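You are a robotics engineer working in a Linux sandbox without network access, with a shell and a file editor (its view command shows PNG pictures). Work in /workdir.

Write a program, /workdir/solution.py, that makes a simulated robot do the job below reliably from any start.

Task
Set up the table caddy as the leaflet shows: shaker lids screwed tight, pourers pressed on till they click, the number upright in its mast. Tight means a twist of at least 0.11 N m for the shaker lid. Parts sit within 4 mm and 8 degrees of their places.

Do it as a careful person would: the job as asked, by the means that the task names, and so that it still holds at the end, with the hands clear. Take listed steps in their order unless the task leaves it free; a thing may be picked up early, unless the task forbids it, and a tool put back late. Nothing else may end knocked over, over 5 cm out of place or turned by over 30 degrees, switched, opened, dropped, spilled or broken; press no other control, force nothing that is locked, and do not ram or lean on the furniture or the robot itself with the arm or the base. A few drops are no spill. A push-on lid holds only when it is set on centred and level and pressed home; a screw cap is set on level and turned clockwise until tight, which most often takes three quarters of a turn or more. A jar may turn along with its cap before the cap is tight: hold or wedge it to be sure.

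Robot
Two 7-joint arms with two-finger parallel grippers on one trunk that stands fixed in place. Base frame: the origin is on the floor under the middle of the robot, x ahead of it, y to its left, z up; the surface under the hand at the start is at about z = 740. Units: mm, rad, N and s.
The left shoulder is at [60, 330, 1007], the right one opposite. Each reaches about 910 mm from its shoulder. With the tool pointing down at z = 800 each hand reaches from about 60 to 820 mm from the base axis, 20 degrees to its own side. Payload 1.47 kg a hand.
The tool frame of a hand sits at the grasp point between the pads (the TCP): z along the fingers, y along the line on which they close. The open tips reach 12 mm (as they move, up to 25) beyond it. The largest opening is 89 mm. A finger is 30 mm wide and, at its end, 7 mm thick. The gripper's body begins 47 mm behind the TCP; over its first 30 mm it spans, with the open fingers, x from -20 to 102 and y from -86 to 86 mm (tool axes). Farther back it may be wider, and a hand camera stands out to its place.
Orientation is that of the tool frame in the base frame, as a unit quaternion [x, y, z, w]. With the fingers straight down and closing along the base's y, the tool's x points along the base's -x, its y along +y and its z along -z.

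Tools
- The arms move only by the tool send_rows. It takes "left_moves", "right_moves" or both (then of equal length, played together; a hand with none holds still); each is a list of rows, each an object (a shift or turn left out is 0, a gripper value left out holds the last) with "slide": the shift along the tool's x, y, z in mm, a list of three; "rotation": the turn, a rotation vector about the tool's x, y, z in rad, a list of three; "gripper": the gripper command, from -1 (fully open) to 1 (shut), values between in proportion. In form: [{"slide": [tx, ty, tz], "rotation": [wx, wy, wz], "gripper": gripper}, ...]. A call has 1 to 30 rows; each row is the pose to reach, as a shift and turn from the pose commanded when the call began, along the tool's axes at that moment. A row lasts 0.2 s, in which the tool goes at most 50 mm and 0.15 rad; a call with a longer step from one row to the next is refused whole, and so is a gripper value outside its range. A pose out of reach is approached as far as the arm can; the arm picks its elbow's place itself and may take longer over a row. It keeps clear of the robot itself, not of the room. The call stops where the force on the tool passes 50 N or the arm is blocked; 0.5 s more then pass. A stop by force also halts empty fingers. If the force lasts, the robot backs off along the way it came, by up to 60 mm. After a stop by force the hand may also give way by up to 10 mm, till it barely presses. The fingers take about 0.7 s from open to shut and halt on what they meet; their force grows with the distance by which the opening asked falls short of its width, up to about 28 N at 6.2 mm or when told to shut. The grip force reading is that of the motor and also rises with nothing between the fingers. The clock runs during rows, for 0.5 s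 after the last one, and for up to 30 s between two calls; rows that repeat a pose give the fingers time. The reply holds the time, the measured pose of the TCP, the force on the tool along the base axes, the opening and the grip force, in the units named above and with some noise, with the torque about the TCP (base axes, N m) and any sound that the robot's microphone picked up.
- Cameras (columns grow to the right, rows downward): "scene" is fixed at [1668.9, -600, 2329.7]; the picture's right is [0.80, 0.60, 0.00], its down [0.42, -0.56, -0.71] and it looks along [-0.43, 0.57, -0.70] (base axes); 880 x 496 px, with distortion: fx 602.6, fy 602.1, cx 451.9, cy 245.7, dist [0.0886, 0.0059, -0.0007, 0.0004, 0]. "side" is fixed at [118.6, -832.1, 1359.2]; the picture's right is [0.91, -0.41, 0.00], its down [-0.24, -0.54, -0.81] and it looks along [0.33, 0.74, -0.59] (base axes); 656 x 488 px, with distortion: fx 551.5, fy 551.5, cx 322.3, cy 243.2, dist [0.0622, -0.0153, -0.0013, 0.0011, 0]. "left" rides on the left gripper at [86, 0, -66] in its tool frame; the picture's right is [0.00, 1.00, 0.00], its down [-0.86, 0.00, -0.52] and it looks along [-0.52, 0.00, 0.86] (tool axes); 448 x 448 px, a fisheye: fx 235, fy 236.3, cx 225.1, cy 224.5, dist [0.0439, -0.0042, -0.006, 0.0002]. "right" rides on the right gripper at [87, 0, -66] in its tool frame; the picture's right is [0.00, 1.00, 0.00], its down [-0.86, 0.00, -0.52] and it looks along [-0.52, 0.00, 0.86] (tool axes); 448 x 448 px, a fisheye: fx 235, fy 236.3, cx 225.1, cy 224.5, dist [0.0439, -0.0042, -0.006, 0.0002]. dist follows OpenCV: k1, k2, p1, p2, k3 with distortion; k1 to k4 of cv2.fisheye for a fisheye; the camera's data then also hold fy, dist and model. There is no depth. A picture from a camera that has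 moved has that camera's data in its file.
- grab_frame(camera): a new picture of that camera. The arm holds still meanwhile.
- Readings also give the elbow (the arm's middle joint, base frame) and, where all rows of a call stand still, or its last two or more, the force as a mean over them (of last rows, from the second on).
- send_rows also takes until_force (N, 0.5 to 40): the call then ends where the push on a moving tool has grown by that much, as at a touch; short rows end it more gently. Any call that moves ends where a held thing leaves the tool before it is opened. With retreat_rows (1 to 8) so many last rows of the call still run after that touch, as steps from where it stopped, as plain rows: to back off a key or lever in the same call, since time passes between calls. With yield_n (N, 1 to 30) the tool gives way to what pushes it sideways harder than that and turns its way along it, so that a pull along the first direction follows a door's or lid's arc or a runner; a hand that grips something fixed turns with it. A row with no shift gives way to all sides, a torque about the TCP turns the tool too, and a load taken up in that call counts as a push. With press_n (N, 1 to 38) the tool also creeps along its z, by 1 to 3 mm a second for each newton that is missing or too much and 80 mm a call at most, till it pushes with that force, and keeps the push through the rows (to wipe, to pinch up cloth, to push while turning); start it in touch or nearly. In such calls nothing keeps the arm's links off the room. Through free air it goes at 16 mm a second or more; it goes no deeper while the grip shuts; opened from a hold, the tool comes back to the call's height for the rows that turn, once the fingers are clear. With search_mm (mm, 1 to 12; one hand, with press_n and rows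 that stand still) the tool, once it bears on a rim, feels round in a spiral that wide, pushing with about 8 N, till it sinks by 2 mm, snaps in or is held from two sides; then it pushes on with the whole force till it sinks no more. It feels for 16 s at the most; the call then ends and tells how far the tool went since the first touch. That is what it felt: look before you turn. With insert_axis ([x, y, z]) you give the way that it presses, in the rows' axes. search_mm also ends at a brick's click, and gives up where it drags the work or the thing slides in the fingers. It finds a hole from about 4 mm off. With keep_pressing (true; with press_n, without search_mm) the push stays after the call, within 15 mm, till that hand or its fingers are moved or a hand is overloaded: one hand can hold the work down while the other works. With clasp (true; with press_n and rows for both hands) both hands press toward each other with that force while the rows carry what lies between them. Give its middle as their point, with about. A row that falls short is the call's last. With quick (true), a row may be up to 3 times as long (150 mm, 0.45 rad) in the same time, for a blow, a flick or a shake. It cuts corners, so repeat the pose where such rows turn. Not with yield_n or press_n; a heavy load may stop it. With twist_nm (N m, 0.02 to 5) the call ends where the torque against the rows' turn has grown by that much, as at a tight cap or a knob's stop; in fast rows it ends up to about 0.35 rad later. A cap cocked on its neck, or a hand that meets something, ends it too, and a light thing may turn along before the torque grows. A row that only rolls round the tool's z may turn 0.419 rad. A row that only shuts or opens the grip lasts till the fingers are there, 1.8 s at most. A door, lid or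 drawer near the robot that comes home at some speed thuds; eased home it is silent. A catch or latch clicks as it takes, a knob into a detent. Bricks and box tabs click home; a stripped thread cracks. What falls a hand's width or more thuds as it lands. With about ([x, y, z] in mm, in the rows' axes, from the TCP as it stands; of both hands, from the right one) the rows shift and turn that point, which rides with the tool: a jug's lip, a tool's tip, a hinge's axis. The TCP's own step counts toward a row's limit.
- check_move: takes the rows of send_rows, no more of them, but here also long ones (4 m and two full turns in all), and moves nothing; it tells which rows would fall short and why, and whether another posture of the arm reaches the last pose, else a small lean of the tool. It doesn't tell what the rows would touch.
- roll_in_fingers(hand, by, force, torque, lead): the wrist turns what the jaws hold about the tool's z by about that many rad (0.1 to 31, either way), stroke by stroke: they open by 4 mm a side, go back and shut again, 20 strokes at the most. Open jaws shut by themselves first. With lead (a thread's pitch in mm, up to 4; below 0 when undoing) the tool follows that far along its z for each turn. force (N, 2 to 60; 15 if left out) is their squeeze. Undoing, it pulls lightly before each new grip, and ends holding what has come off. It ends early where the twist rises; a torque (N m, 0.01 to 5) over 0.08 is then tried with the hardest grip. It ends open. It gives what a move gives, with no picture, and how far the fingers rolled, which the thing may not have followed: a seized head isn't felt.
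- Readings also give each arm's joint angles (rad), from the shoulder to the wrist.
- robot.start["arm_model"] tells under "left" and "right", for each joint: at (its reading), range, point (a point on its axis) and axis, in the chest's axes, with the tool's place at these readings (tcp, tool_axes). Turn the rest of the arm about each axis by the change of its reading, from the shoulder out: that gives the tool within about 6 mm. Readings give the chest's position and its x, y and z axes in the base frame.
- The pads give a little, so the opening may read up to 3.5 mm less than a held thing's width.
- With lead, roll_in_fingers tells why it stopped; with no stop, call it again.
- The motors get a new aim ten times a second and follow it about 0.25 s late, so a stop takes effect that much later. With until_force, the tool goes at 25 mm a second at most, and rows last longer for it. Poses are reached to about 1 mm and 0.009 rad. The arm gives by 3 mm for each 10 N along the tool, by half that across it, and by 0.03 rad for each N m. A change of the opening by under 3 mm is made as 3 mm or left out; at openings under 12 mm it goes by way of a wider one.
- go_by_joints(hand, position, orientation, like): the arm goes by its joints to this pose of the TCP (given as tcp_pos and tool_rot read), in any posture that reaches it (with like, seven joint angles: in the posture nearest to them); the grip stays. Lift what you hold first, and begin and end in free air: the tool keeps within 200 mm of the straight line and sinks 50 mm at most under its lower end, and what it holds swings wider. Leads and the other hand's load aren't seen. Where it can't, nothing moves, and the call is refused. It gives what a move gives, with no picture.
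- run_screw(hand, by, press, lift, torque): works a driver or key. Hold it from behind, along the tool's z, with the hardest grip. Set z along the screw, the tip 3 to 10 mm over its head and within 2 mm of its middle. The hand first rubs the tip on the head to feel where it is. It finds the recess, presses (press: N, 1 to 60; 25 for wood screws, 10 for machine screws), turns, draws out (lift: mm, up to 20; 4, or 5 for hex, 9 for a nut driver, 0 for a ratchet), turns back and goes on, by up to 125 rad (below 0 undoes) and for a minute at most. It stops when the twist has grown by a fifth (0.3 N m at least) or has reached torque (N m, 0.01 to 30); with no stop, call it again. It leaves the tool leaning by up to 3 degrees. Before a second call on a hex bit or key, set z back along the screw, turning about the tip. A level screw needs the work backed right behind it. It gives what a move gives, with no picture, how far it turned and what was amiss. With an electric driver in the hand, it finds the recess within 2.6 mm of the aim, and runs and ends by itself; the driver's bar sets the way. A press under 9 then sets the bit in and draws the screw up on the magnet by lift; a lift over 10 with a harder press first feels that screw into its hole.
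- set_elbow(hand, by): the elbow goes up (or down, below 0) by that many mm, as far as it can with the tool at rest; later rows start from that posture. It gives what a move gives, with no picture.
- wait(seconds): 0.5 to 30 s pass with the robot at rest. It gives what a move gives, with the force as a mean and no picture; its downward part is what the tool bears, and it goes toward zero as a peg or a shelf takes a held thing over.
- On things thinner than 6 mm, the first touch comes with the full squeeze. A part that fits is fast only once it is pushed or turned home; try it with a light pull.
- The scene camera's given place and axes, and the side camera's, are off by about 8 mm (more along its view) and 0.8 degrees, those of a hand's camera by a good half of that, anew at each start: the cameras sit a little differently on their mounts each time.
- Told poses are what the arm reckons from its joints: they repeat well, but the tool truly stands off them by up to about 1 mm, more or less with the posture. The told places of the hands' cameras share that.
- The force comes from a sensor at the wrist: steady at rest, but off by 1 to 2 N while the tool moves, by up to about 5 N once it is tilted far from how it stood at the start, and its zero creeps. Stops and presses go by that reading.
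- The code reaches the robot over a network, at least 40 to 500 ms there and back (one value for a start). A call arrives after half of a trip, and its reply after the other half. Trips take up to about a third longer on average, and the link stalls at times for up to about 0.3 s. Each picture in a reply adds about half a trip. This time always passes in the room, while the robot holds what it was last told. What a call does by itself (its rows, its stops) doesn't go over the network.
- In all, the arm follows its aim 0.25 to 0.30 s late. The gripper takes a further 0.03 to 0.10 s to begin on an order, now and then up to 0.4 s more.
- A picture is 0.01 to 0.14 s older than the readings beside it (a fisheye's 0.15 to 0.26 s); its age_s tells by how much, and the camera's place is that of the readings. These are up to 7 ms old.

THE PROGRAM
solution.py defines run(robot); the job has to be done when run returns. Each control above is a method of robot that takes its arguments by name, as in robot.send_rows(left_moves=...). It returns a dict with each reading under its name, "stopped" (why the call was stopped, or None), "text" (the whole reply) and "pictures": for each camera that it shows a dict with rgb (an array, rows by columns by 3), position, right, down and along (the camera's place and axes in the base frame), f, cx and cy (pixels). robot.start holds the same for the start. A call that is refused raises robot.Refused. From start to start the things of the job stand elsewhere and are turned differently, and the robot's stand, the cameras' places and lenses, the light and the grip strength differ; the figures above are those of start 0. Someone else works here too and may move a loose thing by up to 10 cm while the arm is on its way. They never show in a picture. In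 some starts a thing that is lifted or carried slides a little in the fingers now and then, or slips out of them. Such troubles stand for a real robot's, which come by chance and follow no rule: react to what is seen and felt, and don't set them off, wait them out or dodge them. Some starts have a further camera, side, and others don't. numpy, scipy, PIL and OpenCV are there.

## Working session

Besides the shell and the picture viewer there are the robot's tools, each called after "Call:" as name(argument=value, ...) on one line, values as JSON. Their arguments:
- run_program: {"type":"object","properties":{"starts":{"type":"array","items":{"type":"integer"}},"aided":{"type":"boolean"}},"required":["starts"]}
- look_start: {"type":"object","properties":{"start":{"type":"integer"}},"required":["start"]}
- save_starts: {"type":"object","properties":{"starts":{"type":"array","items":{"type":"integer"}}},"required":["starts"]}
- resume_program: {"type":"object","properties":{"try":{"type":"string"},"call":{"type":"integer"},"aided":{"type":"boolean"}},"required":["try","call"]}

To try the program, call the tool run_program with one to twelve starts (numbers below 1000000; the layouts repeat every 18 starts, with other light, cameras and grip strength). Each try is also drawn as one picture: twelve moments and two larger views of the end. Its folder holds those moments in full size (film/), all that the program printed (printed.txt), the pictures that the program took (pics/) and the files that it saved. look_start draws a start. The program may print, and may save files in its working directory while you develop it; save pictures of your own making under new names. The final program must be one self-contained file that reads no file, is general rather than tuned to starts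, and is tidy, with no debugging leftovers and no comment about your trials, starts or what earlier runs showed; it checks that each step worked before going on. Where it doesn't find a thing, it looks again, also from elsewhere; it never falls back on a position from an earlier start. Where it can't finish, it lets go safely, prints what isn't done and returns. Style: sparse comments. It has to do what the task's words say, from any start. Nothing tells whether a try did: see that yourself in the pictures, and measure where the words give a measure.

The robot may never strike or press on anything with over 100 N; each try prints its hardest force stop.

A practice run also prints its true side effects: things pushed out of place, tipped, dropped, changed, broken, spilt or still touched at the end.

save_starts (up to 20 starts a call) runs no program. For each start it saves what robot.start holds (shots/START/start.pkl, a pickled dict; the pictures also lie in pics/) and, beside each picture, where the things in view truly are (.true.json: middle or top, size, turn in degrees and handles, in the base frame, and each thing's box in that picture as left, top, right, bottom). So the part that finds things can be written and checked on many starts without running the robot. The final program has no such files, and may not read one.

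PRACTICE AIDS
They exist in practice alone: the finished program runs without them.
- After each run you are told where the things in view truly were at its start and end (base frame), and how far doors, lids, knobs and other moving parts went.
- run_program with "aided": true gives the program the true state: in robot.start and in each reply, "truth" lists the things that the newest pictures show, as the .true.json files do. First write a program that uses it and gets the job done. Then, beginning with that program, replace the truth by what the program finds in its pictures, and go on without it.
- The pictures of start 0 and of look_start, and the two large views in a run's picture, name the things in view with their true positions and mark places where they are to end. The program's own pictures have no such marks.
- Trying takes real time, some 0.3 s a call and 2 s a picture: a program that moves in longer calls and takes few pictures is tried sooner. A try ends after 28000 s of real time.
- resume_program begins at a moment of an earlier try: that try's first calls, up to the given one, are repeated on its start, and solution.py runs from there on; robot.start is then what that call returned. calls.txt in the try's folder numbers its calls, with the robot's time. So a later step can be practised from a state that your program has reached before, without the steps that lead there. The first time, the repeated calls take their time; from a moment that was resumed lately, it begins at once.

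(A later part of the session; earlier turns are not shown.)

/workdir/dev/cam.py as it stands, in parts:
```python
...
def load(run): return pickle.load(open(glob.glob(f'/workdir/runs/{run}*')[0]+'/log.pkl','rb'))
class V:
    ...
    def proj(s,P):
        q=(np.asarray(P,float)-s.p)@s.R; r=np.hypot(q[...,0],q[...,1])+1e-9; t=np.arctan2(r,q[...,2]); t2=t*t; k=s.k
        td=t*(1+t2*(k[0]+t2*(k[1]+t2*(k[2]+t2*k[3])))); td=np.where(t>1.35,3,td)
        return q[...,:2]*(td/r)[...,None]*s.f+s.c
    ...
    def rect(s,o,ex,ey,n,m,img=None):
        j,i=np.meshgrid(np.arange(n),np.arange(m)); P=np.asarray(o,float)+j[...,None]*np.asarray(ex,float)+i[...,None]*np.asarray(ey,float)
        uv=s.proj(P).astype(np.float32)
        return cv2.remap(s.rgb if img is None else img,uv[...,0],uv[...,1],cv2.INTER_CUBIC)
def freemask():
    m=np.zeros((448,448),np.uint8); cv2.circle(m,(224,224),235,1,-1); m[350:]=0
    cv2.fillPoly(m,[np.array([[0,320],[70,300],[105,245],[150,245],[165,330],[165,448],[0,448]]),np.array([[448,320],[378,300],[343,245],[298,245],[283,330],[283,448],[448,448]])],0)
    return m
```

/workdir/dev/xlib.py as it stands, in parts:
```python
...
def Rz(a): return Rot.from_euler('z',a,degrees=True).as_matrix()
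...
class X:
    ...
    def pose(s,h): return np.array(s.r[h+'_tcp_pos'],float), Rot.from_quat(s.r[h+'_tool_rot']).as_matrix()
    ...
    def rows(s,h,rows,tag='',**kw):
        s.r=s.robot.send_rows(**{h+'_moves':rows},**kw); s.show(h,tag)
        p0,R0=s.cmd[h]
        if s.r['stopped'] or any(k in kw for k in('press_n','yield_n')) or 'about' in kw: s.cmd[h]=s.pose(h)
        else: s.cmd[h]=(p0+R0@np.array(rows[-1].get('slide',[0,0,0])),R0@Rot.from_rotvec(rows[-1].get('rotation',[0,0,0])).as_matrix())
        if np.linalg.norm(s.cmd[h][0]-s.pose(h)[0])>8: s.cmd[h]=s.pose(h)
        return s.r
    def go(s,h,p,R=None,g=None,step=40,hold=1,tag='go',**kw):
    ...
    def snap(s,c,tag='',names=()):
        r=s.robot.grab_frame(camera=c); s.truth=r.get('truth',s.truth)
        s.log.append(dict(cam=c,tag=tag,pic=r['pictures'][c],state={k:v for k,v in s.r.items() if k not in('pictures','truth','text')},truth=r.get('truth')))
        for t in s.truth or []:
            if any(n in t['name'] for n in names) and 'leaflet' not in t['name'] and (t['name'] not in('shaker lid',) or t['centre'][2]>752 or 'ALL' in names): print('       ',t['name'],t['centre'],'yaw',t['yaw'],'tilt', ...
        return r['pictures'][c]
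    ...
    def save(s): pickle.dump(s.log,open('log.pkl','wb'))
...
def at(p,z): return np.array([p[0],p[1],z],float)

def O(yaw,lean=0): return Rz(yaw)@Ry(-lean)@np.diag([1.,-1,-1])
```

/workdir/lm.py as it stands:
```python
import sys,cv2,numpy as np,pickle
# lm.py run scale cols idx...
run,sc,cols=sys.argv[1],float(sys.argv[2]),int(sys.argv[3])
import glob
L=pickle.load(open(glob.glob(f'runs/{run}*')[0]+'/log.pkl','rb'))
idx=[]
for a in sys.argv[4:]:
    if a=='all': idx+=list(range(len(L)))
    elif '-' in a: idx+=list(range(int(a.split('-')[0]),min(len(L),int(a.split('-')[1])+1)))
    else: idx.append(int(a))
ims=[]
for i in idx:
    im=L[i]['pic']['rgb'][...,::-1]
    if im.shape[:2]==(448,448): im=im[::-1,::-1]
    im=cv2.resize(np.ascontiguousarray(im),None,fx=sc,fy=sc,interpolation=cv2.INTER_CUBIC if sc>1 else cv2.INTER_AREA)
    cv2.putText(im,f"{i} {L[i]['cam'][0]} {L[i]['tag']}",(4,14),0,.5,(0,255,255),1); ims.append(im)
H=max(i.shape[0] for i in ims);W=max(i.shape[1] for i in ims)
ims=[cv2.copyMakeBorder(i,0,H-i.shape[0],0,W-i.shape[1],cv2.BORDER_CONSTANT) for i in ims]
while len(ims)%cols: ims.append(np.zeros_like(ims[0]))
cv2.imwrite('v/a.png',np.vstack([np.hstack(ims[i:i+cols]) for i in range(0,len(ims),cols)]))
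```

View /workdir/v/a.png

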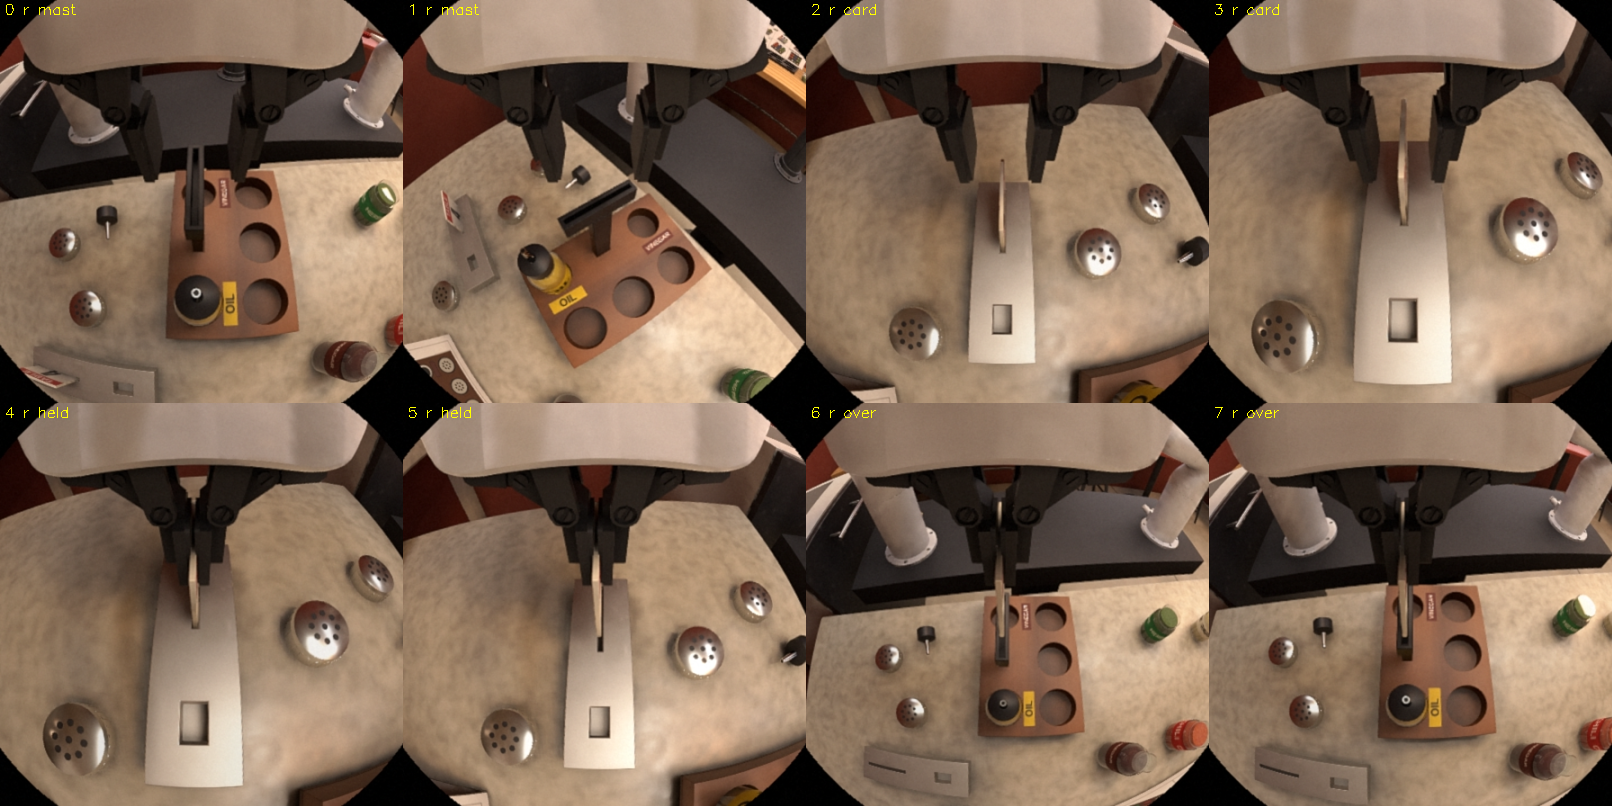

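```bash
cd /workdir && cat > dev/e11.py <<'E'
def run(robot):
    x=X(robot)
    try: body(x)
    finally: x.save()
def body(x):
    h='right'; N=['mast','card']; s=np.array([344,-145.7,0]); R=O(-7)
    for d,dy in [((2,-1.5),0),((-2,1.5),0),((0,2.5),0),((3,0),0),((1,1),1.5)]:
        q=s+Rz(-7)@np.array([*d,0.]); print(d,dy); R=O(-7+dy)
        x.cmd[h]=x.pose(h); x.go(h,at(x.pose(h)[0],958),step=5); x.go(h,at(q,958),R); x.go(h,at(q,942),step=2,until_force=2,tag='down')
        x.rows(h,[dict(slide=[0,0,0])]*3,'search',press_n=3,search_mm=4); x.snap(h,'',N)
    x.cmd[h]=x.pose(h); x.go(h,at(x.pose(h)[0],960),step=5)
    for d in [(0,0),(0,.7),(0,1.5),(0,-.7),(0,-1.5)]:
        print('corner',d); q=s+Rz(-7)@np.array([*d,0.]); R=O(-7,12)
        x.go(h,at(q,968)-Rz(-7)@[12,0,0],R); x.go(h,at(q,945)-Rz(-7)@[12,0,0],step=2,until_force=2,tag='down'); x.snap(h,'',N)
        x.go(h,at(x.pose(h)[0],968),step=10)
E
cat dev/xlib.py dev/e11.py > solution.py
```

```text
(no output)
```

Call:
resume_program(try="016_start0", call=217, aided=true)

```text
start 0: the program ran to its end; ended at 453 s after 46 calls; force stops 0; side effects: tc card is still touched; picture: runs/017_start0/film.png
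truly, at the start (base frame, mm): table caddy middle [349.0, -108.0, 756.0], turned 173.0 degrees; cheese shaker middle [357.0, 268.0, 777.0], turned 34.0 degrees; chili shaker middle [524.0, 119.0, 777.0], turned 66.0 degrees; herb shaker middle [332.0, 129.0, 777.0], turned -65.0 degrees; oil cruet middle [370.0, 25.0, 793.0], turned 67.0 degrees; vinegar cruet middle [510.0, -9.0, 793.0], turned -47.0 degrees; number mast middle [503.0, -245.0, 815.0], turned -96.0 degrees; table number card middle [494.0, -330.0, 776.0], turned -96.0 degrees; shaker lid middle [322.0, -335.0, 749.0], turned -35.0 degrees; shaker lid middle [577.0, -235.0, 749.0], turned 84.0 degrees; shaker lid middle [410.0, -291.0, 749.0], turned -101.0 degrees; pourer middle [300.0, -265.0, 755.0], turned 7.0 degrees; pourer middle [383.0, -478.0, 755.0], turned 168.0 degrees; caddy leaflet middle [692.0, 30.0, 873.0], turned -88.0 degrees; number holder middle [499.0, -290.0, 751.0], turned -96.0 degrees
truly, at the end (base frame, mm): table caddy middle [349.0, -108.0, 756.0], turned 173.0 degrees; cheese shaker middle [357.0, 268.0, 777.0], turned 34.0 degrees; chili shaker middle [524.0, 119.0, 777.0], turned 66.0 degrees; herb shaker middle [332.0, 129.0, 777.0], turned -65.0 degrees; oil cruet middle [413.0, -152.0, 801.0], turned 60.0 degrees; vinegar cruet middle [510.0, -9.0, 793.0], turned -47.0 degrees; number mast middle [345.0, -145.0, 818.0], turned -7.0 degrees; table number card middle [338.0, -145.0, 935.0], turned 173.0 degrees; shaker lid middle [322.0, -335.0, 749.0], turned -35.0 degrees; shaker lid middle [577.0, -235.0, 749.0], turned 84.0 degrees; shaker lid middle [410.0, -291.0, 749.0], turned -101.0 degrees; pourer middle [300.0, -265.0, 755.0], turned 7.0 degrees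; pourer middle [413.0, -152.0, 863.0], turned -77.0 degrees; pump knob middle [440.0, 435.0, 751.0], turned -90.0 degrees; number holder middle [499.0, -290.0, 751.0], turned -96.0 degrees; portion collar middle [340.0, 480.0, 746.0], turned -90.0 degrees
.1, -143.4, 958.6] F=[-0.4, -0.1, 0.4] T=[0.0, -0.04, 0.01] w=2.8  the force on the tool changed by as much as was asked; the commanded  
        number mast [345.0, -145.0, 818.0] yaw -7.0 tilt 0 [748.0, 889.0]
        table number card [339.0, -144.0, 926.0] yaw 172.0 tilt 12 [889.0, 962.0]
go         t=427.5 r p=[332.2, -143.5, 968.0] F=[0.1, 0.0, -0.4] T=[-0.01, 0.0, 0.01] w=2.8  
corner (0, 0.7)
go         t=428.9 r p=[332.2, -143.6, 967.6] F=[-0.2, 0.0, -0.2] T=[-0.01, -0.04, 0.0] w=2.8  
down       t=432.6 r p=[332.7, -143.2, 945.3] F=[-0.3, -0.3, 0.4] T=[0.03, -0.02, 0.02] w=2.8  the force on the tool changed by as much as was asked; the commanded  
        number mast [344.0, -145.0, 819.0] yaw -7.0 tilt 0 [748.0, 889.0]
        table number card [339.0, -143.0, 912.0] yaw 173.0 tilt 12 [876.0, 949.0]
go         t=434.8 r p=[332.5, -143.6, 968.8] F=[-0.3, -0.1, -0.1] T=[0.0, -0.03, -0.01] w=2.8  
corner (0, 1.5)
go         t=436.1 r p=[331.6, -142.7, 968.4] F=[0.1, 0.0, -0.3] T=[-0.02, 0.01, -0.01] w=2.8  
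down       t=438.4 r p=[332.2, -142.5, 958.9] F=[-0.2, -0.3, 0.2] T=[0.02, 0.0, 0.01] w=2.8  the force on the tool changed by as much as was asked; the commanded  
        number mast [345.0, -145.0, 818.0] yaw -7.0 tilt 0 [748.0, 889.0]
        table number card [339.0, -143.0, 926.0] yaw 173.0 tilt 12 [889.0, 962.0]
go         t=440.3 r p=[332.0, -143.0, 968.6] F=[-0.1, -0.1, -0.4] T=[0.0, -0.03, 0.0] w=2.8  
corner (0, -0.7)
go         t=441.6 r p=[331.9, -145.2, 968.2] F=[0.1, -0.2, -0.3] T=[0.02, 0.01, 0.01] w=2.8  
down       t=445.2 r p=[332.2, -144.9, 945.6] F=[-0.4, 0.0, 0.7] T=[0.0, -0.02, 0.01] w=2.8  the force on the tool changed by as much as was asked; the commanded  
        number mast [344.0, -145.0, 819.0] yaw -7.0 tilt 0 [748.0, 889.0]
        table number card [339.0, -145.0, 912.0] yaw 173.0 tilt 12 [876.0, 949.0]
go         t=447.5 r p=[332.2, -144.9, 968.1] F=[-0.2, -0.2, -0.3] T=[0.01, -0.04, 0.0] w=2.8  
corner (0, -1.5)
go         t=448.8 r p=[331.4, -145.5, 968.2] F=[0.3, -0.1, -0.5] T=[0.0, 0.03, 0.0] w=2.8  
down       t=451.1 r p=[331.8, -145.1, 958.7] F=[-0.5, -0.2, 0.3] T=[0.01, -0.03, 0.0] w=2.8  the force on the tool changed by as much as was asked; the commanded  
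        number mast [345.0, -145.0, 818.0] yaw -7.0 tilt 0 [748.0, 889.0]
        table number card [338.0, -145.0, 926.0] yaw 173.0 tilt 12 [889.0, 962.0]
go         t=452.9 r p=[331.4, -145.4, 967.7] F=[-0.1, -0.1, -0.3] T=[0.0, -0.02, 0.0] w=2.8
```

```bash
cd /workdir && cat runs/017_start0/printed.txt | grep -v '^go' | cut -c1-240;  tail -1 runs/017_start0/calls.txt
```

```text
(2, -1.5) 0
down       t=320.9 r p=[345.1, -146.9, 953.8] F=[-0.2, -0.1, 0.1] T=[-0.02, -0.04, 0.01] w=2.8  the force on the tool changed by as much as was asked; the commanded  
search     t=338.3 r p=[345.9, -145.9, 953.9] F=[-1.1, 0.0, 3.3] T=[-0.02, 0.02, 0.02] w=2.8  {'the right tool went since the first touch': [0.5, 0.9, 0.0]}
        number mast [345.0, -145.0, 818.0] yaw -7.0 tilt 0 [748.0, 889.0]
        table number card [345.0, -145.0, 920.0] yaw 173.0 tilt 0 [889.0, 951.0]
(-2, 1.5) 0
down       t=343.2 r p=[341.9, -144.8, 953.9] F=[-0.3, 0.2, 0.4] T=[-0.06, 0.0, 0.01] w=2.8  the force on the tool changed by as much as was asked; the commanded  
search     t=360.8 r p=[342.1, -146.2, 954.0] F=[-0.1, -0.3, -0.2] T=[0.02, -0.01, 0.01] w=2.8  {'the right tool went since the first touch': [0.1, -1.6, 0.0]}
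        number mast [344.0, -145.0, 819.0] yaw -7.0 tilt 0 [748.0, 889.0]
        table number card [342.0, -145.0, 920.0] yaw 173.0 tilt 0 [889.0, 951.0]
(0, 2.5) 0
down       t=365.8 r p=[344.3, -143.5, 953.9] F=[-0.4, -0.1, 0.4] T=[0.0, 0.0, 0.0] w=2.8  the force on the tool changed by as much as was asked; the commanded  
search     t=383.3 r p=[346.0, -139.6, 953.9] F=[-0.7, 0.1, 3.5] T=[-0.02, 0.09, 0.0] w=2.8  {'the right tool went since the first touch': [1.5, 3.5, 0.1]}
        number mast [345.0, -142.0, 819.0] yaw -7.0 tilt 3 [748.0, 890.0]
        table number card [345.0, -139.0, 920.0] yaw 173.0 tilt 0 [889.0, 951.0]
(3, 0) 0
down       t=388.2 r p=[348.0, -146.2, 953.8] F=[0.0, 0.2, 0.5] T=[-0.05, -0.04, 0.01] w=2.8  the force on the tool changed by as much as was asked; the commanded  
search     t=397.1 r p=[345.2, -144.6, 940.9] F=[0.0, 0.1, 0.0] T=[-0.05, -0.03, 0.01] w=2.8  it sank and bears again, or is held from two sides; the commanded pos {'the right tool went since the first touch': [-3.1, 1.8, -12.7]}
        number mast [344.0, -145.0, 819.0] yaw -7.0 tilt 0 [748.0, 889.0]
        table number card [344.0, -144.0, 907.0] yaw 173.0 tilt 0 [876.0, 938.0]
(1, 1) 1.5
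down       t=402.6 r p=[345.2, -144.4, 953.9] F=[-0.1, 0.1, 0.1] T=[-0.05, -0.02, 0.02] w=2.8  the force on the tool changed by as much as was asked; the commanded  
search     t=420.1 r p=[345.1, -144.0, 954.2] F=[-0.7, 0.3, 2.5] T=[-0.05, 0.18, -0.01] w=2.8  {'the right tool went since the first touch': [-0.3, 0.1, 0.3]}
        number mast [345.0, -145.0, 819.0] yaw -7.0 tilt 1 [748.0, 889.0]
        table number card [344.0, -143.0, 920.0] yaw 175.0 tilt 0 [889.0, 951.0]
corner (0, 0)
down       t=425.7 r p=[332.1, -143.4, 958.6] F=[-0.4, -0.1, 0.4] T=[0.0, -0.04, 0.01] w=2.8  the force on the tool changed by as much as was asked; the commanded  
        number mast [345.0, -145.0, 818.0] yaw -7.0 tilt 0 [748.0, 889.0]
        table number card [339.0, -144.0, 926.0] yaw 172.0 tilt 12 [889.0, 962.0]
corner (0, 0.7)
down       t=432.6 r p=[332.7, -143.2, 945.3] F=[-0.3, -0.3, 0.4] T=[0.03, -0.02, 0.02] w=2.8  the force on the tool changed by as much as was asked; the commanded  
        number mast [344.0, -145.0, 819.0] yaw -7.0 tilt 0 [748.0, 889.0]
        table number card [339.0, -143.0, 912.0] yaw 173.0 tilt 12 [876.0, 949.0]
corner (0, 1.5)
down       t=438.4 r p=[332.2, -142.5, 958.9] F=[-0.2, -0.3, 0.2] T=[0.02, 0.0, 0.01] w=2.8  the force on the tool changed by as much as was asked; the commanded  
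        number mast [345.0, -145.0, 818.0] yaw -7.0 tilt 0 [748.0, 889.0]
        table number card [339.0, -143.0, 926.0] yaw 173.0 tilt 12 [889.0, 962.0]
corner (0, -0.7)
down       t=445.2 r p=[332.2, -144.9, 945.6] F=[-0.4, 0.0, 0.7] T=[0.0, -0.02, 0.01] w=2.8  the force on the tool changed by as much as was asked; the commanded  
        number mast [344.0, -145.0, 819.0] yaw -7.0 tilt 0 [748.0, 889.0]
        table number card [339.0, -145.0, 912.0] yaw 173.0 tilt 12 [876.0, 949.0]
corner (0, -1.5)
down       t=451.1 r p=[331.8, -145.1, 958.7] F=[-0.5, -0.2, 0.3] T=[0.01, -0.03, 0.0] w=2.8  the force on the tool changed by as much as was asked; the commanded  
        number mast [345.0, -145.0, 818.0] yaw -7.0 tilt 0 [748.0, 889.0]
        table number card [338.0, -145.0, 926.0] yaw 173.0 tilt 12 [889.0, 962.0]
263 452.9 s send_rows
```

```bash
mkdir -p /workdir/src && cd /workdir && cat > src/10_base.py <<'E'
"""Sets up the table caddy: shakers, lids, cruets, pourers, mast and number card.

Lengths are in mm, angles in rad.  A tool pose is (x, y, z, yaw, lean): yaw is the way in which the
hand camera stands out, lean tips the fingers toward that side, and the jaws always close level.
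"""
from dataclasses import dataclass, field, replace

import cv2
import numpy as np
from scipy import ndimage
from scipy.optimize import least_squares
from scipy.spatial.transform import Rotation

PI = np.pi
DEG = PI / 180
TABLE = 740.0
OPEN = 88.8
UP = np.array([0.0, 0.0, 1.0])


class Trouble(Exception):
    """A step did not work out and may be tried again."""


def wrap(angle, period=2 * PI):
    return (angle + period / 2) % period - period / 2


def heading(yaw):
    return np.stack([np.cos(yaw), np.sin(yaw), np.zeros_like(yaw)], -1)


def axes(yaw, lean=0.0):
    """Tool axes as columns; works on arrays too."""
    yaw, lean = np.broadcast_arrays(np.asarray(yaw, float), np.asarray(lean, float))
    ahead, c, s = heading(yaw), np.cos(lean)[..., None], np.sin(lean)[..., None]
    return np.stack([c * ahead + s * UP, heading(yaw - PI / 2), s * ahead - c * UP], -1)


def spin(yaw):
    return np.stack([heading(yaw), heading(yaw + PI / 2), UP], -1)


def raised(pose, by):
    return np.asarray(pose, float) + [0, 0, by, 0, 0]
E
cat > dev/survey.py <<'E'
import pickle
VIEWS=[(400,260,1030,0,10),(590,250,1040,0,25),(560,40,1040,-30,20),(440,80,1010,-110,0),(470,190,1030,70,0),(420,170,1000,125,0)]
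def run(robot):
    r=robot.start; log=[]; truth={}
    def go(h,p,yaw,lean):
        nonlocal r
        p0=np.array(r[h+'_tcp_pos']); R0=Rotation.from_quat(r[h+'_tool_rot']).as_matrix()
        y0,l0,_=Rotation.from_matrix(R0@np.diag([1.,-1,-1])).as_euler('ZYX'); l0=-l0
        s=1 if h=='left' else -1; az=np.arctan2(p0[1]-330*s,p0[0]-60); rho=s*r[h+'_joint angles'][6]
        y0=az+rho+wrap(y0-az-rho)
        a=np.r_[p0,y0,l0]; b=np.r_[p,yaw,lean]; n=int(max(np.linalg.norm(b[:3]-a[:3])/45,np.linalg.norm(b[3:]-a[3:])/.14))+1
        P=[a+(b-a)*(i+1)/n for i in range(n)]+[b]
        while P:
            p0=np.array(r[h+'_tcp_pos']); R0=Rotation.from_quat(r[h+'_tool_rot']).as_matrix()
            rows=[dict(slide=list(R0.T@(q[:3]-p0)),rotation=list(Rotation.from_matrix(R0.T@axes(q[3],q[4])).as_rotvec())) for q in P[:20]]; P=P[20:]
            r=robot.send_rows(**{h+'_moves':rows})
        print(h,r[h+'_tcp_pos'],r[h+'_joint angles'],r['stopped'] or '',[v for k,v in r.items() if 'reach' in k])
    def snap(h):
        g=robot.grab_frame(camera=h); log.append(dict(cam=h,tag='survey',pic=g['pictures'][h],state={k:v for k,v in r.items() if k not in('pictures','truth','text')},truth=g.get('truth')))
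    for h in('left','right'): log.append(dict(cam=h,tag='start',pic=r['pictures'][h],state={k:v for k,v in r.items() if k not in('pictures','truth','text')},truth=r.get('truth')))
    go('right',[330,-420,1050],(-100 if r['right_joint angles'][6]>0 else 100)*DEG,0)
    for h,s in(('left',1),('right',-1)):
        for x,y,z,yaw,lean in VIEWS:
            go(h,[x,y*s,z],yaw*s*DEG,lean*DEG); snap(h)
        go(h,[330,420*s,1050],60*s*DEG,0)
    pickle.dump(log,open('log.pkl','wb'))
E
cat src/10_base.py dev/survey.py > solution.py
```

```text
(no output)
```

Call:
run_program(starts=[11], aided=true)

```text
start 11: the program ran to its end; ended at 57 s after 30 calls; force stops 0; side effects: none; picture: runs/018_start11/film.png
truly, at the start (base frame, mm): table caddy middle [691.0, -72.0, 756.0], turned 91.0 degrees; cheese shaker middle [683.0, 161.0, 777.0], turned -29.0 degrees; chili shaker middle [598.0, 321.0, 777.0], turned -148.0 degrees; herb shaker middle [732.0, 285.0, 777.0], turned 131.0 degrees; oil cruet middle [513.0, 173.0, 793.0], turned 89.0 degrees; vinegar cruet middle [520.0, 30.0, 793.0], turned -72.0 degrees; number mast middle [704.0, -237.0, 815.0], turned -98.0 degrees; table number card middle [692.0, -321.0, 776.0], turned -98.0 degrees; shaker lid middle [743.0, -418.0, 749.0], turned 73.0 degrees; shaker lid middle [849.0, -204.0, 749.0], turned 140.0 degrees; shaker lid middle [572.0, -270.0, 749.0], turned 29.0 degrees; pourer middle [537.0, -151.0, 755.0], turned 42.0 degrees; pourer middle [547.0, -85.0, 755.0], turned 143.0 degrees; number holder middle [697.0, -282.0, 751.0], turned -98.0 degrees
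truly, at the end (base frame, mm): table caddy middle [691.0, -72.0, 756.0], turned 91.0 degrees; cheese shaker middle [683.0, 161.0, 777.0], turned -29.0 degrees; chili shaker middle [598.0, 321.0, 777.0], turned -148.0 degrees; herb shaker middle [732.0, 285.0, 777.0], turned 131.0 degrees; oil cruet middle [513.0, 173.0, 793.0], turned 89.0 degrees; vinegar cruet middle [520.0, 30.0, 793.0], turned -72.0 degrees; number mast middle [704.0, -237.0, 815.0], turned -98.0 degrees; table number card middle [692.0, -321.0, 776.0], turned -98.0 degrees; shaker lid middle [743.0, -418.0, 749.0], turned 73.0 degrees; shaker lid middle [849.0, -204.0, 749.0], turned 140.0 degrees; shaker lid middle [572.0, -270.0, 749.0], turned 29.0 degrees; pourer middle [537.0, -151.0, 755.0], turned 42.0 degrees; pourer middle [547.0, -85.0, 755.0], turned 143.0 degrees; portion collar middle [590.0, 480.0, 746.0], turned -90.0 degrees; portion collar middle [590.0, 545.0, 746.0], turned -90.0 degrees
right [329.9, -420.4, 1049.8] [0.651, -0.915, -0.623, 2.356, -0.48, 1.59, -1.52]  []
left [399.4, 260.5, 1030.1] [0.11, -0.593, 0.094, 2.436, 0.021, 1.129, 0.183]  []
left [591.1, 250.0, 1040.5] [0.054, -0.108, 0.113, 2.105, -0.091, 0.714, 0.223]  []
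left [559.4, 39.6, 1040.2] [0.25, 0.077, 0.288, 1.862, -0.038, 0.855, 0.03]  []
left [440.1, 79.7, 1010.1] [0.243, -0.079, 0.328, 2.0, 0.028, 1.213, -1.354]  []
left [470.2, 189.2, 1030.5] [-0.033, -0.161, 0.337, 2.021, 0.054, 1.274, 1.504]  []
left [419.7, 170.6, 999.7] [-0.089, -0.312, 0.452, 2.232, 0.147, 1.192, 2.475]  []
left [331.0, 419.9, 1051.1] [-0.016, -0.682, -0.216, 2.374, -0.138, 1.447, 0.874]  []
right [400.2, -259.4, 1029.7] [0.365, -0.59, -0.113, 2.435, -0.113, 1.136, 0.304]  []
right [590.1, -250.8, 1040.4] [0.326, -0.112, -0.148, 2.107, -0.152, 0.717, 0.269]  []
right [560.4, -39.9, 1040.8] [0.501, 0.075, 0.026, 1.857, -0.003, 0.857, 0.009]  []
right [439.8, -79.9, 1009.6] [0.492, -0.077, 0.087, 2.004, 0.01, 1.21, -1.346]  []
right [469.3, -189.9, 1029.9] [0.199, -0.157, 0.122, 2.028, 0.017, 1.267, 1.536]  []
right [420.8, -170.2, 1000.1] [0.222, -0.276, 0.18, 2.225, 0.047, 1.189, 2.559]  []
right [330.2, -420.7, 1049.0] [0.225, -0.737, -0.386, 2.375, -0.253, 1.471, 1.007]  []
```

```bash
cd /workdir && cat runs/018*/printed.txt | cut -c1-200; python lm.py 018 0.9 4 2-13
```

```text
right [329.9, -420.4, 1049.8] [0.651, -0.915, -0.623, 2.356, -0.48, 1.59, -1.52]  []
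left [399.4, 260.5, 1030.1] [0.11, -0.593, 0.094, 2.436, 0.021, 1.129, 0.183]  []
left [591.1, 250.0, 1040.5] [0.054, -0.108, 0.113, 2.105, -0.091, 0.714, 0.223]  []
left [559.4, 39.6, 1040.2] [0.25, 0.077, 0.288, 1.862, -0.038, 0.855, 0.03]  []
left [440.1, 79.7, 1010.1] [0.243, -0.079, 0.328, 2.0, 0.028, 1.213, -1.354]  []
left [470.2, 189.2, 1030.5] [-0.033, -0.161, 0.337, 2.021, 0.054, 1.274, 1.504]  []
left [419.7, 170.6, 999.7] [-0.089, -0.312, 0.452, 2.232, 0.147, 1.192, 2.475]  []
left [331.0, 419.9, 1051.1] [-0.016, -0.682, -0.216, 2.374, -0.138, 1.447, 0.874]  []
right [400.2, -259.4, 1029.7] [0.365, -0.59, -0.113, 2.435, -0.113, 1.136, 0.304]  []
right [590.1, -250.8, 1040.4] [0.326, -0.112, -0.148, 2.107, -0.152, 0.717, 0.269]  []
right [560.4, -39.9, 1040.8] [0.501, 0.075, 0.026, 1.857, -0.003, 0.857, 0.009]  []
right [439.8, -79.9, 1009.6] [0.492, -0.077, 0.087, 2.004, 0.01, 1.21, -1.346]  []
right [469.3, -189.9, 1029.9] [0.199, -0.157, 0.122, 2.028, 0.017, 1.267, 1.536]  []
right [420.8, -170.2, 1000.1] [0.222, -0.276, 0.18, 2.225, 0.047, 1.189, 2.559]  []
right [330.2, -420.7, 1049.0] [0.225, -0.737, -0.386, 2.375, -0.253, 1.471, 1.007]  []
```

View /workdir/v/a.png

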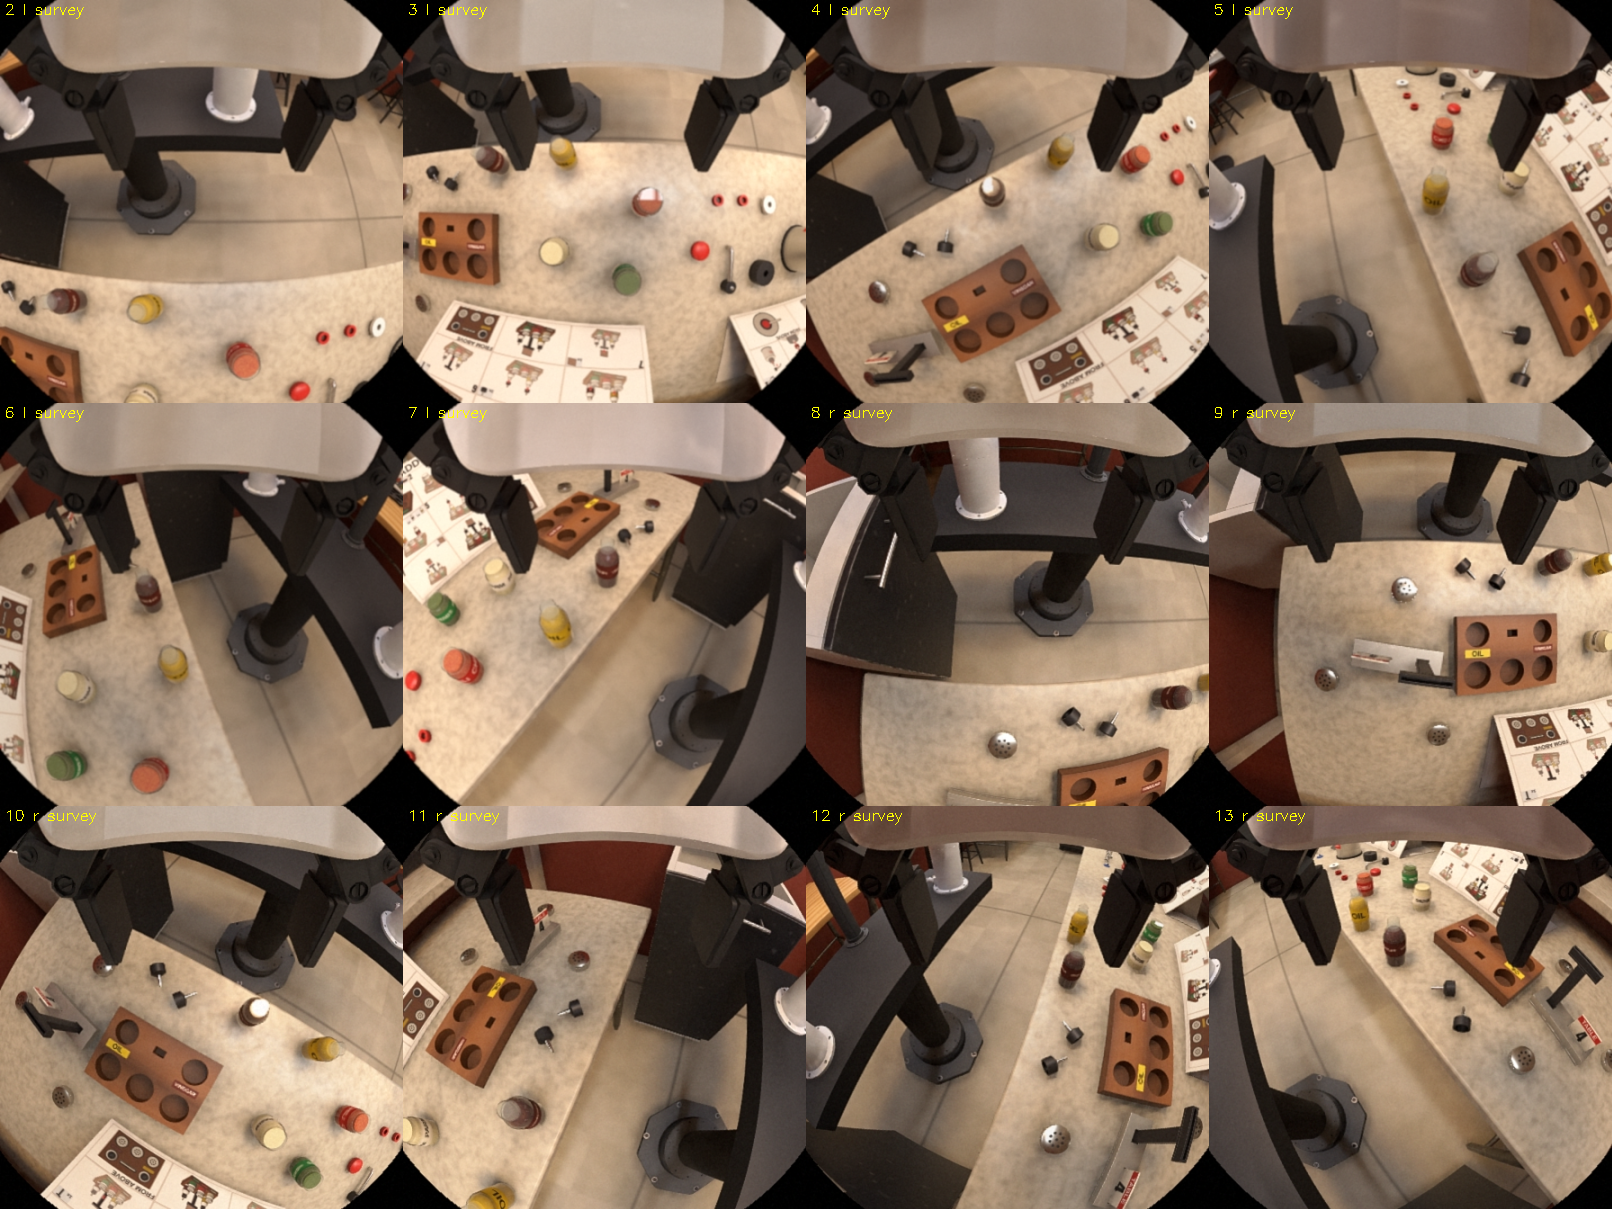

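```bash
cd /workdir && cat > dev/crops.py <<'E'
import sys; sys.path.insert(0,'/workdir/dev')
from cam import *
C={'right':np.array([-2.57,6.81,-2.29,.42,.30,.31]),'left':np.array([-1.19,-.83,-1.1,-.04,-.11,-.45])}
L=load('004'); rows=[]
for name in ['cheese shaker','chili shaker','herb shaker','oil cruet','vinegar cruet']:
    cand=[]
    for e in L:
        if e['cam'] not in C: continue
        v=V(e['pic'],C[e['cam']])
        for t in e['truth']:
            if t['name']==name:
                uv=v.proj(t['centre']); d=np.linalg.norm(v.p-t['centre'])
                if 40<uv[0]<408 and 40<uv[1]<330 and freemask()[int(uv[1]),int(uv[0])]: cand.append((d,v,np.array(t['centre'])))
    cand.sort(key=lambda c:c[0]); ims=[]
    for d,v,c in cand[:6]:
        a=(c-v.p)/d; ex=np.cross(a,[0,0,1]); ex/=np.linalg.norm(ex); ey=np.cross(a,ex)
        ims.append(v.rect(c-60*ex-60*ey,ex*.5,ey*.5,240,240))
    rows.append(np.hstack(ims+[ims[0]*0]*(6-len(ims))))
cv2.imwrite('/workdir/v/b.png',np.vstack(rows)[...,::-1])
E
python dev/crops.py
```

```text
(no output)
```

View /workdir/v/b.png

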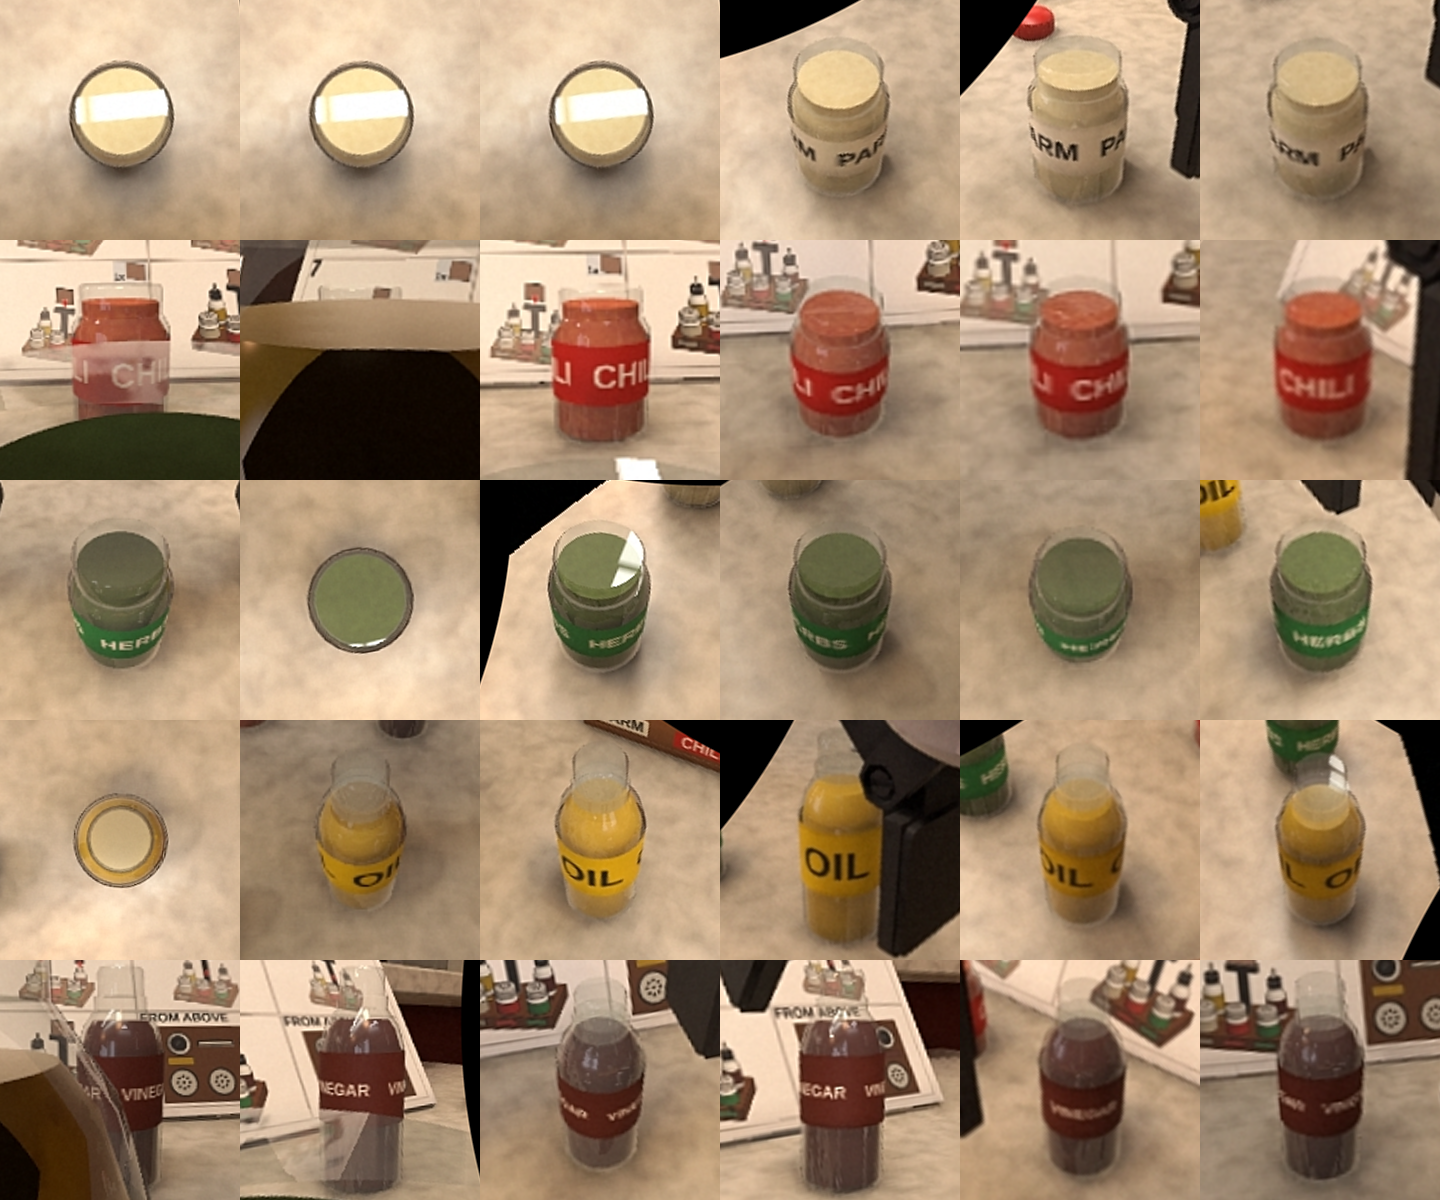

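```bash
cd /workdir && python - <<'E'
s=open('dev/survey.py').read()
a=s.index("    for h,s in(('left',1)"); b=s.index("    pickle.dump")
s=s[:a]+'''    go('left',[520,0,1060],0,10*DEG); snap('left')
    xc=[t for t in log[-1]['truth'] if t['name']=='table caddy'][0]['centre'][0]; x0=np.clip(xc,430,640)
    for h,s in(('left',1),('right',-1)):
        o=0 if s>0 else 80
        for x,y,z,yaw,lean in [(-40,60,1030,-30,15),(-40,130+o,1000,-100,10),(-30,250+o,1030,0,20),(-40,220+o,1000,80,10),(-80,280+o,1010,140,0)]:
            go(h,[x0+x,y*s,z],yaw*s*DEG,lean*DEG); snap(h)
        go(h,[330,420*s,1050],60*s*DEG,0)
'''+s[b:]
open('dev/survey.py','w').write(s)
E
cat src/10_base.py dev/survey.py > solution.py
```

```text
(no output)
```

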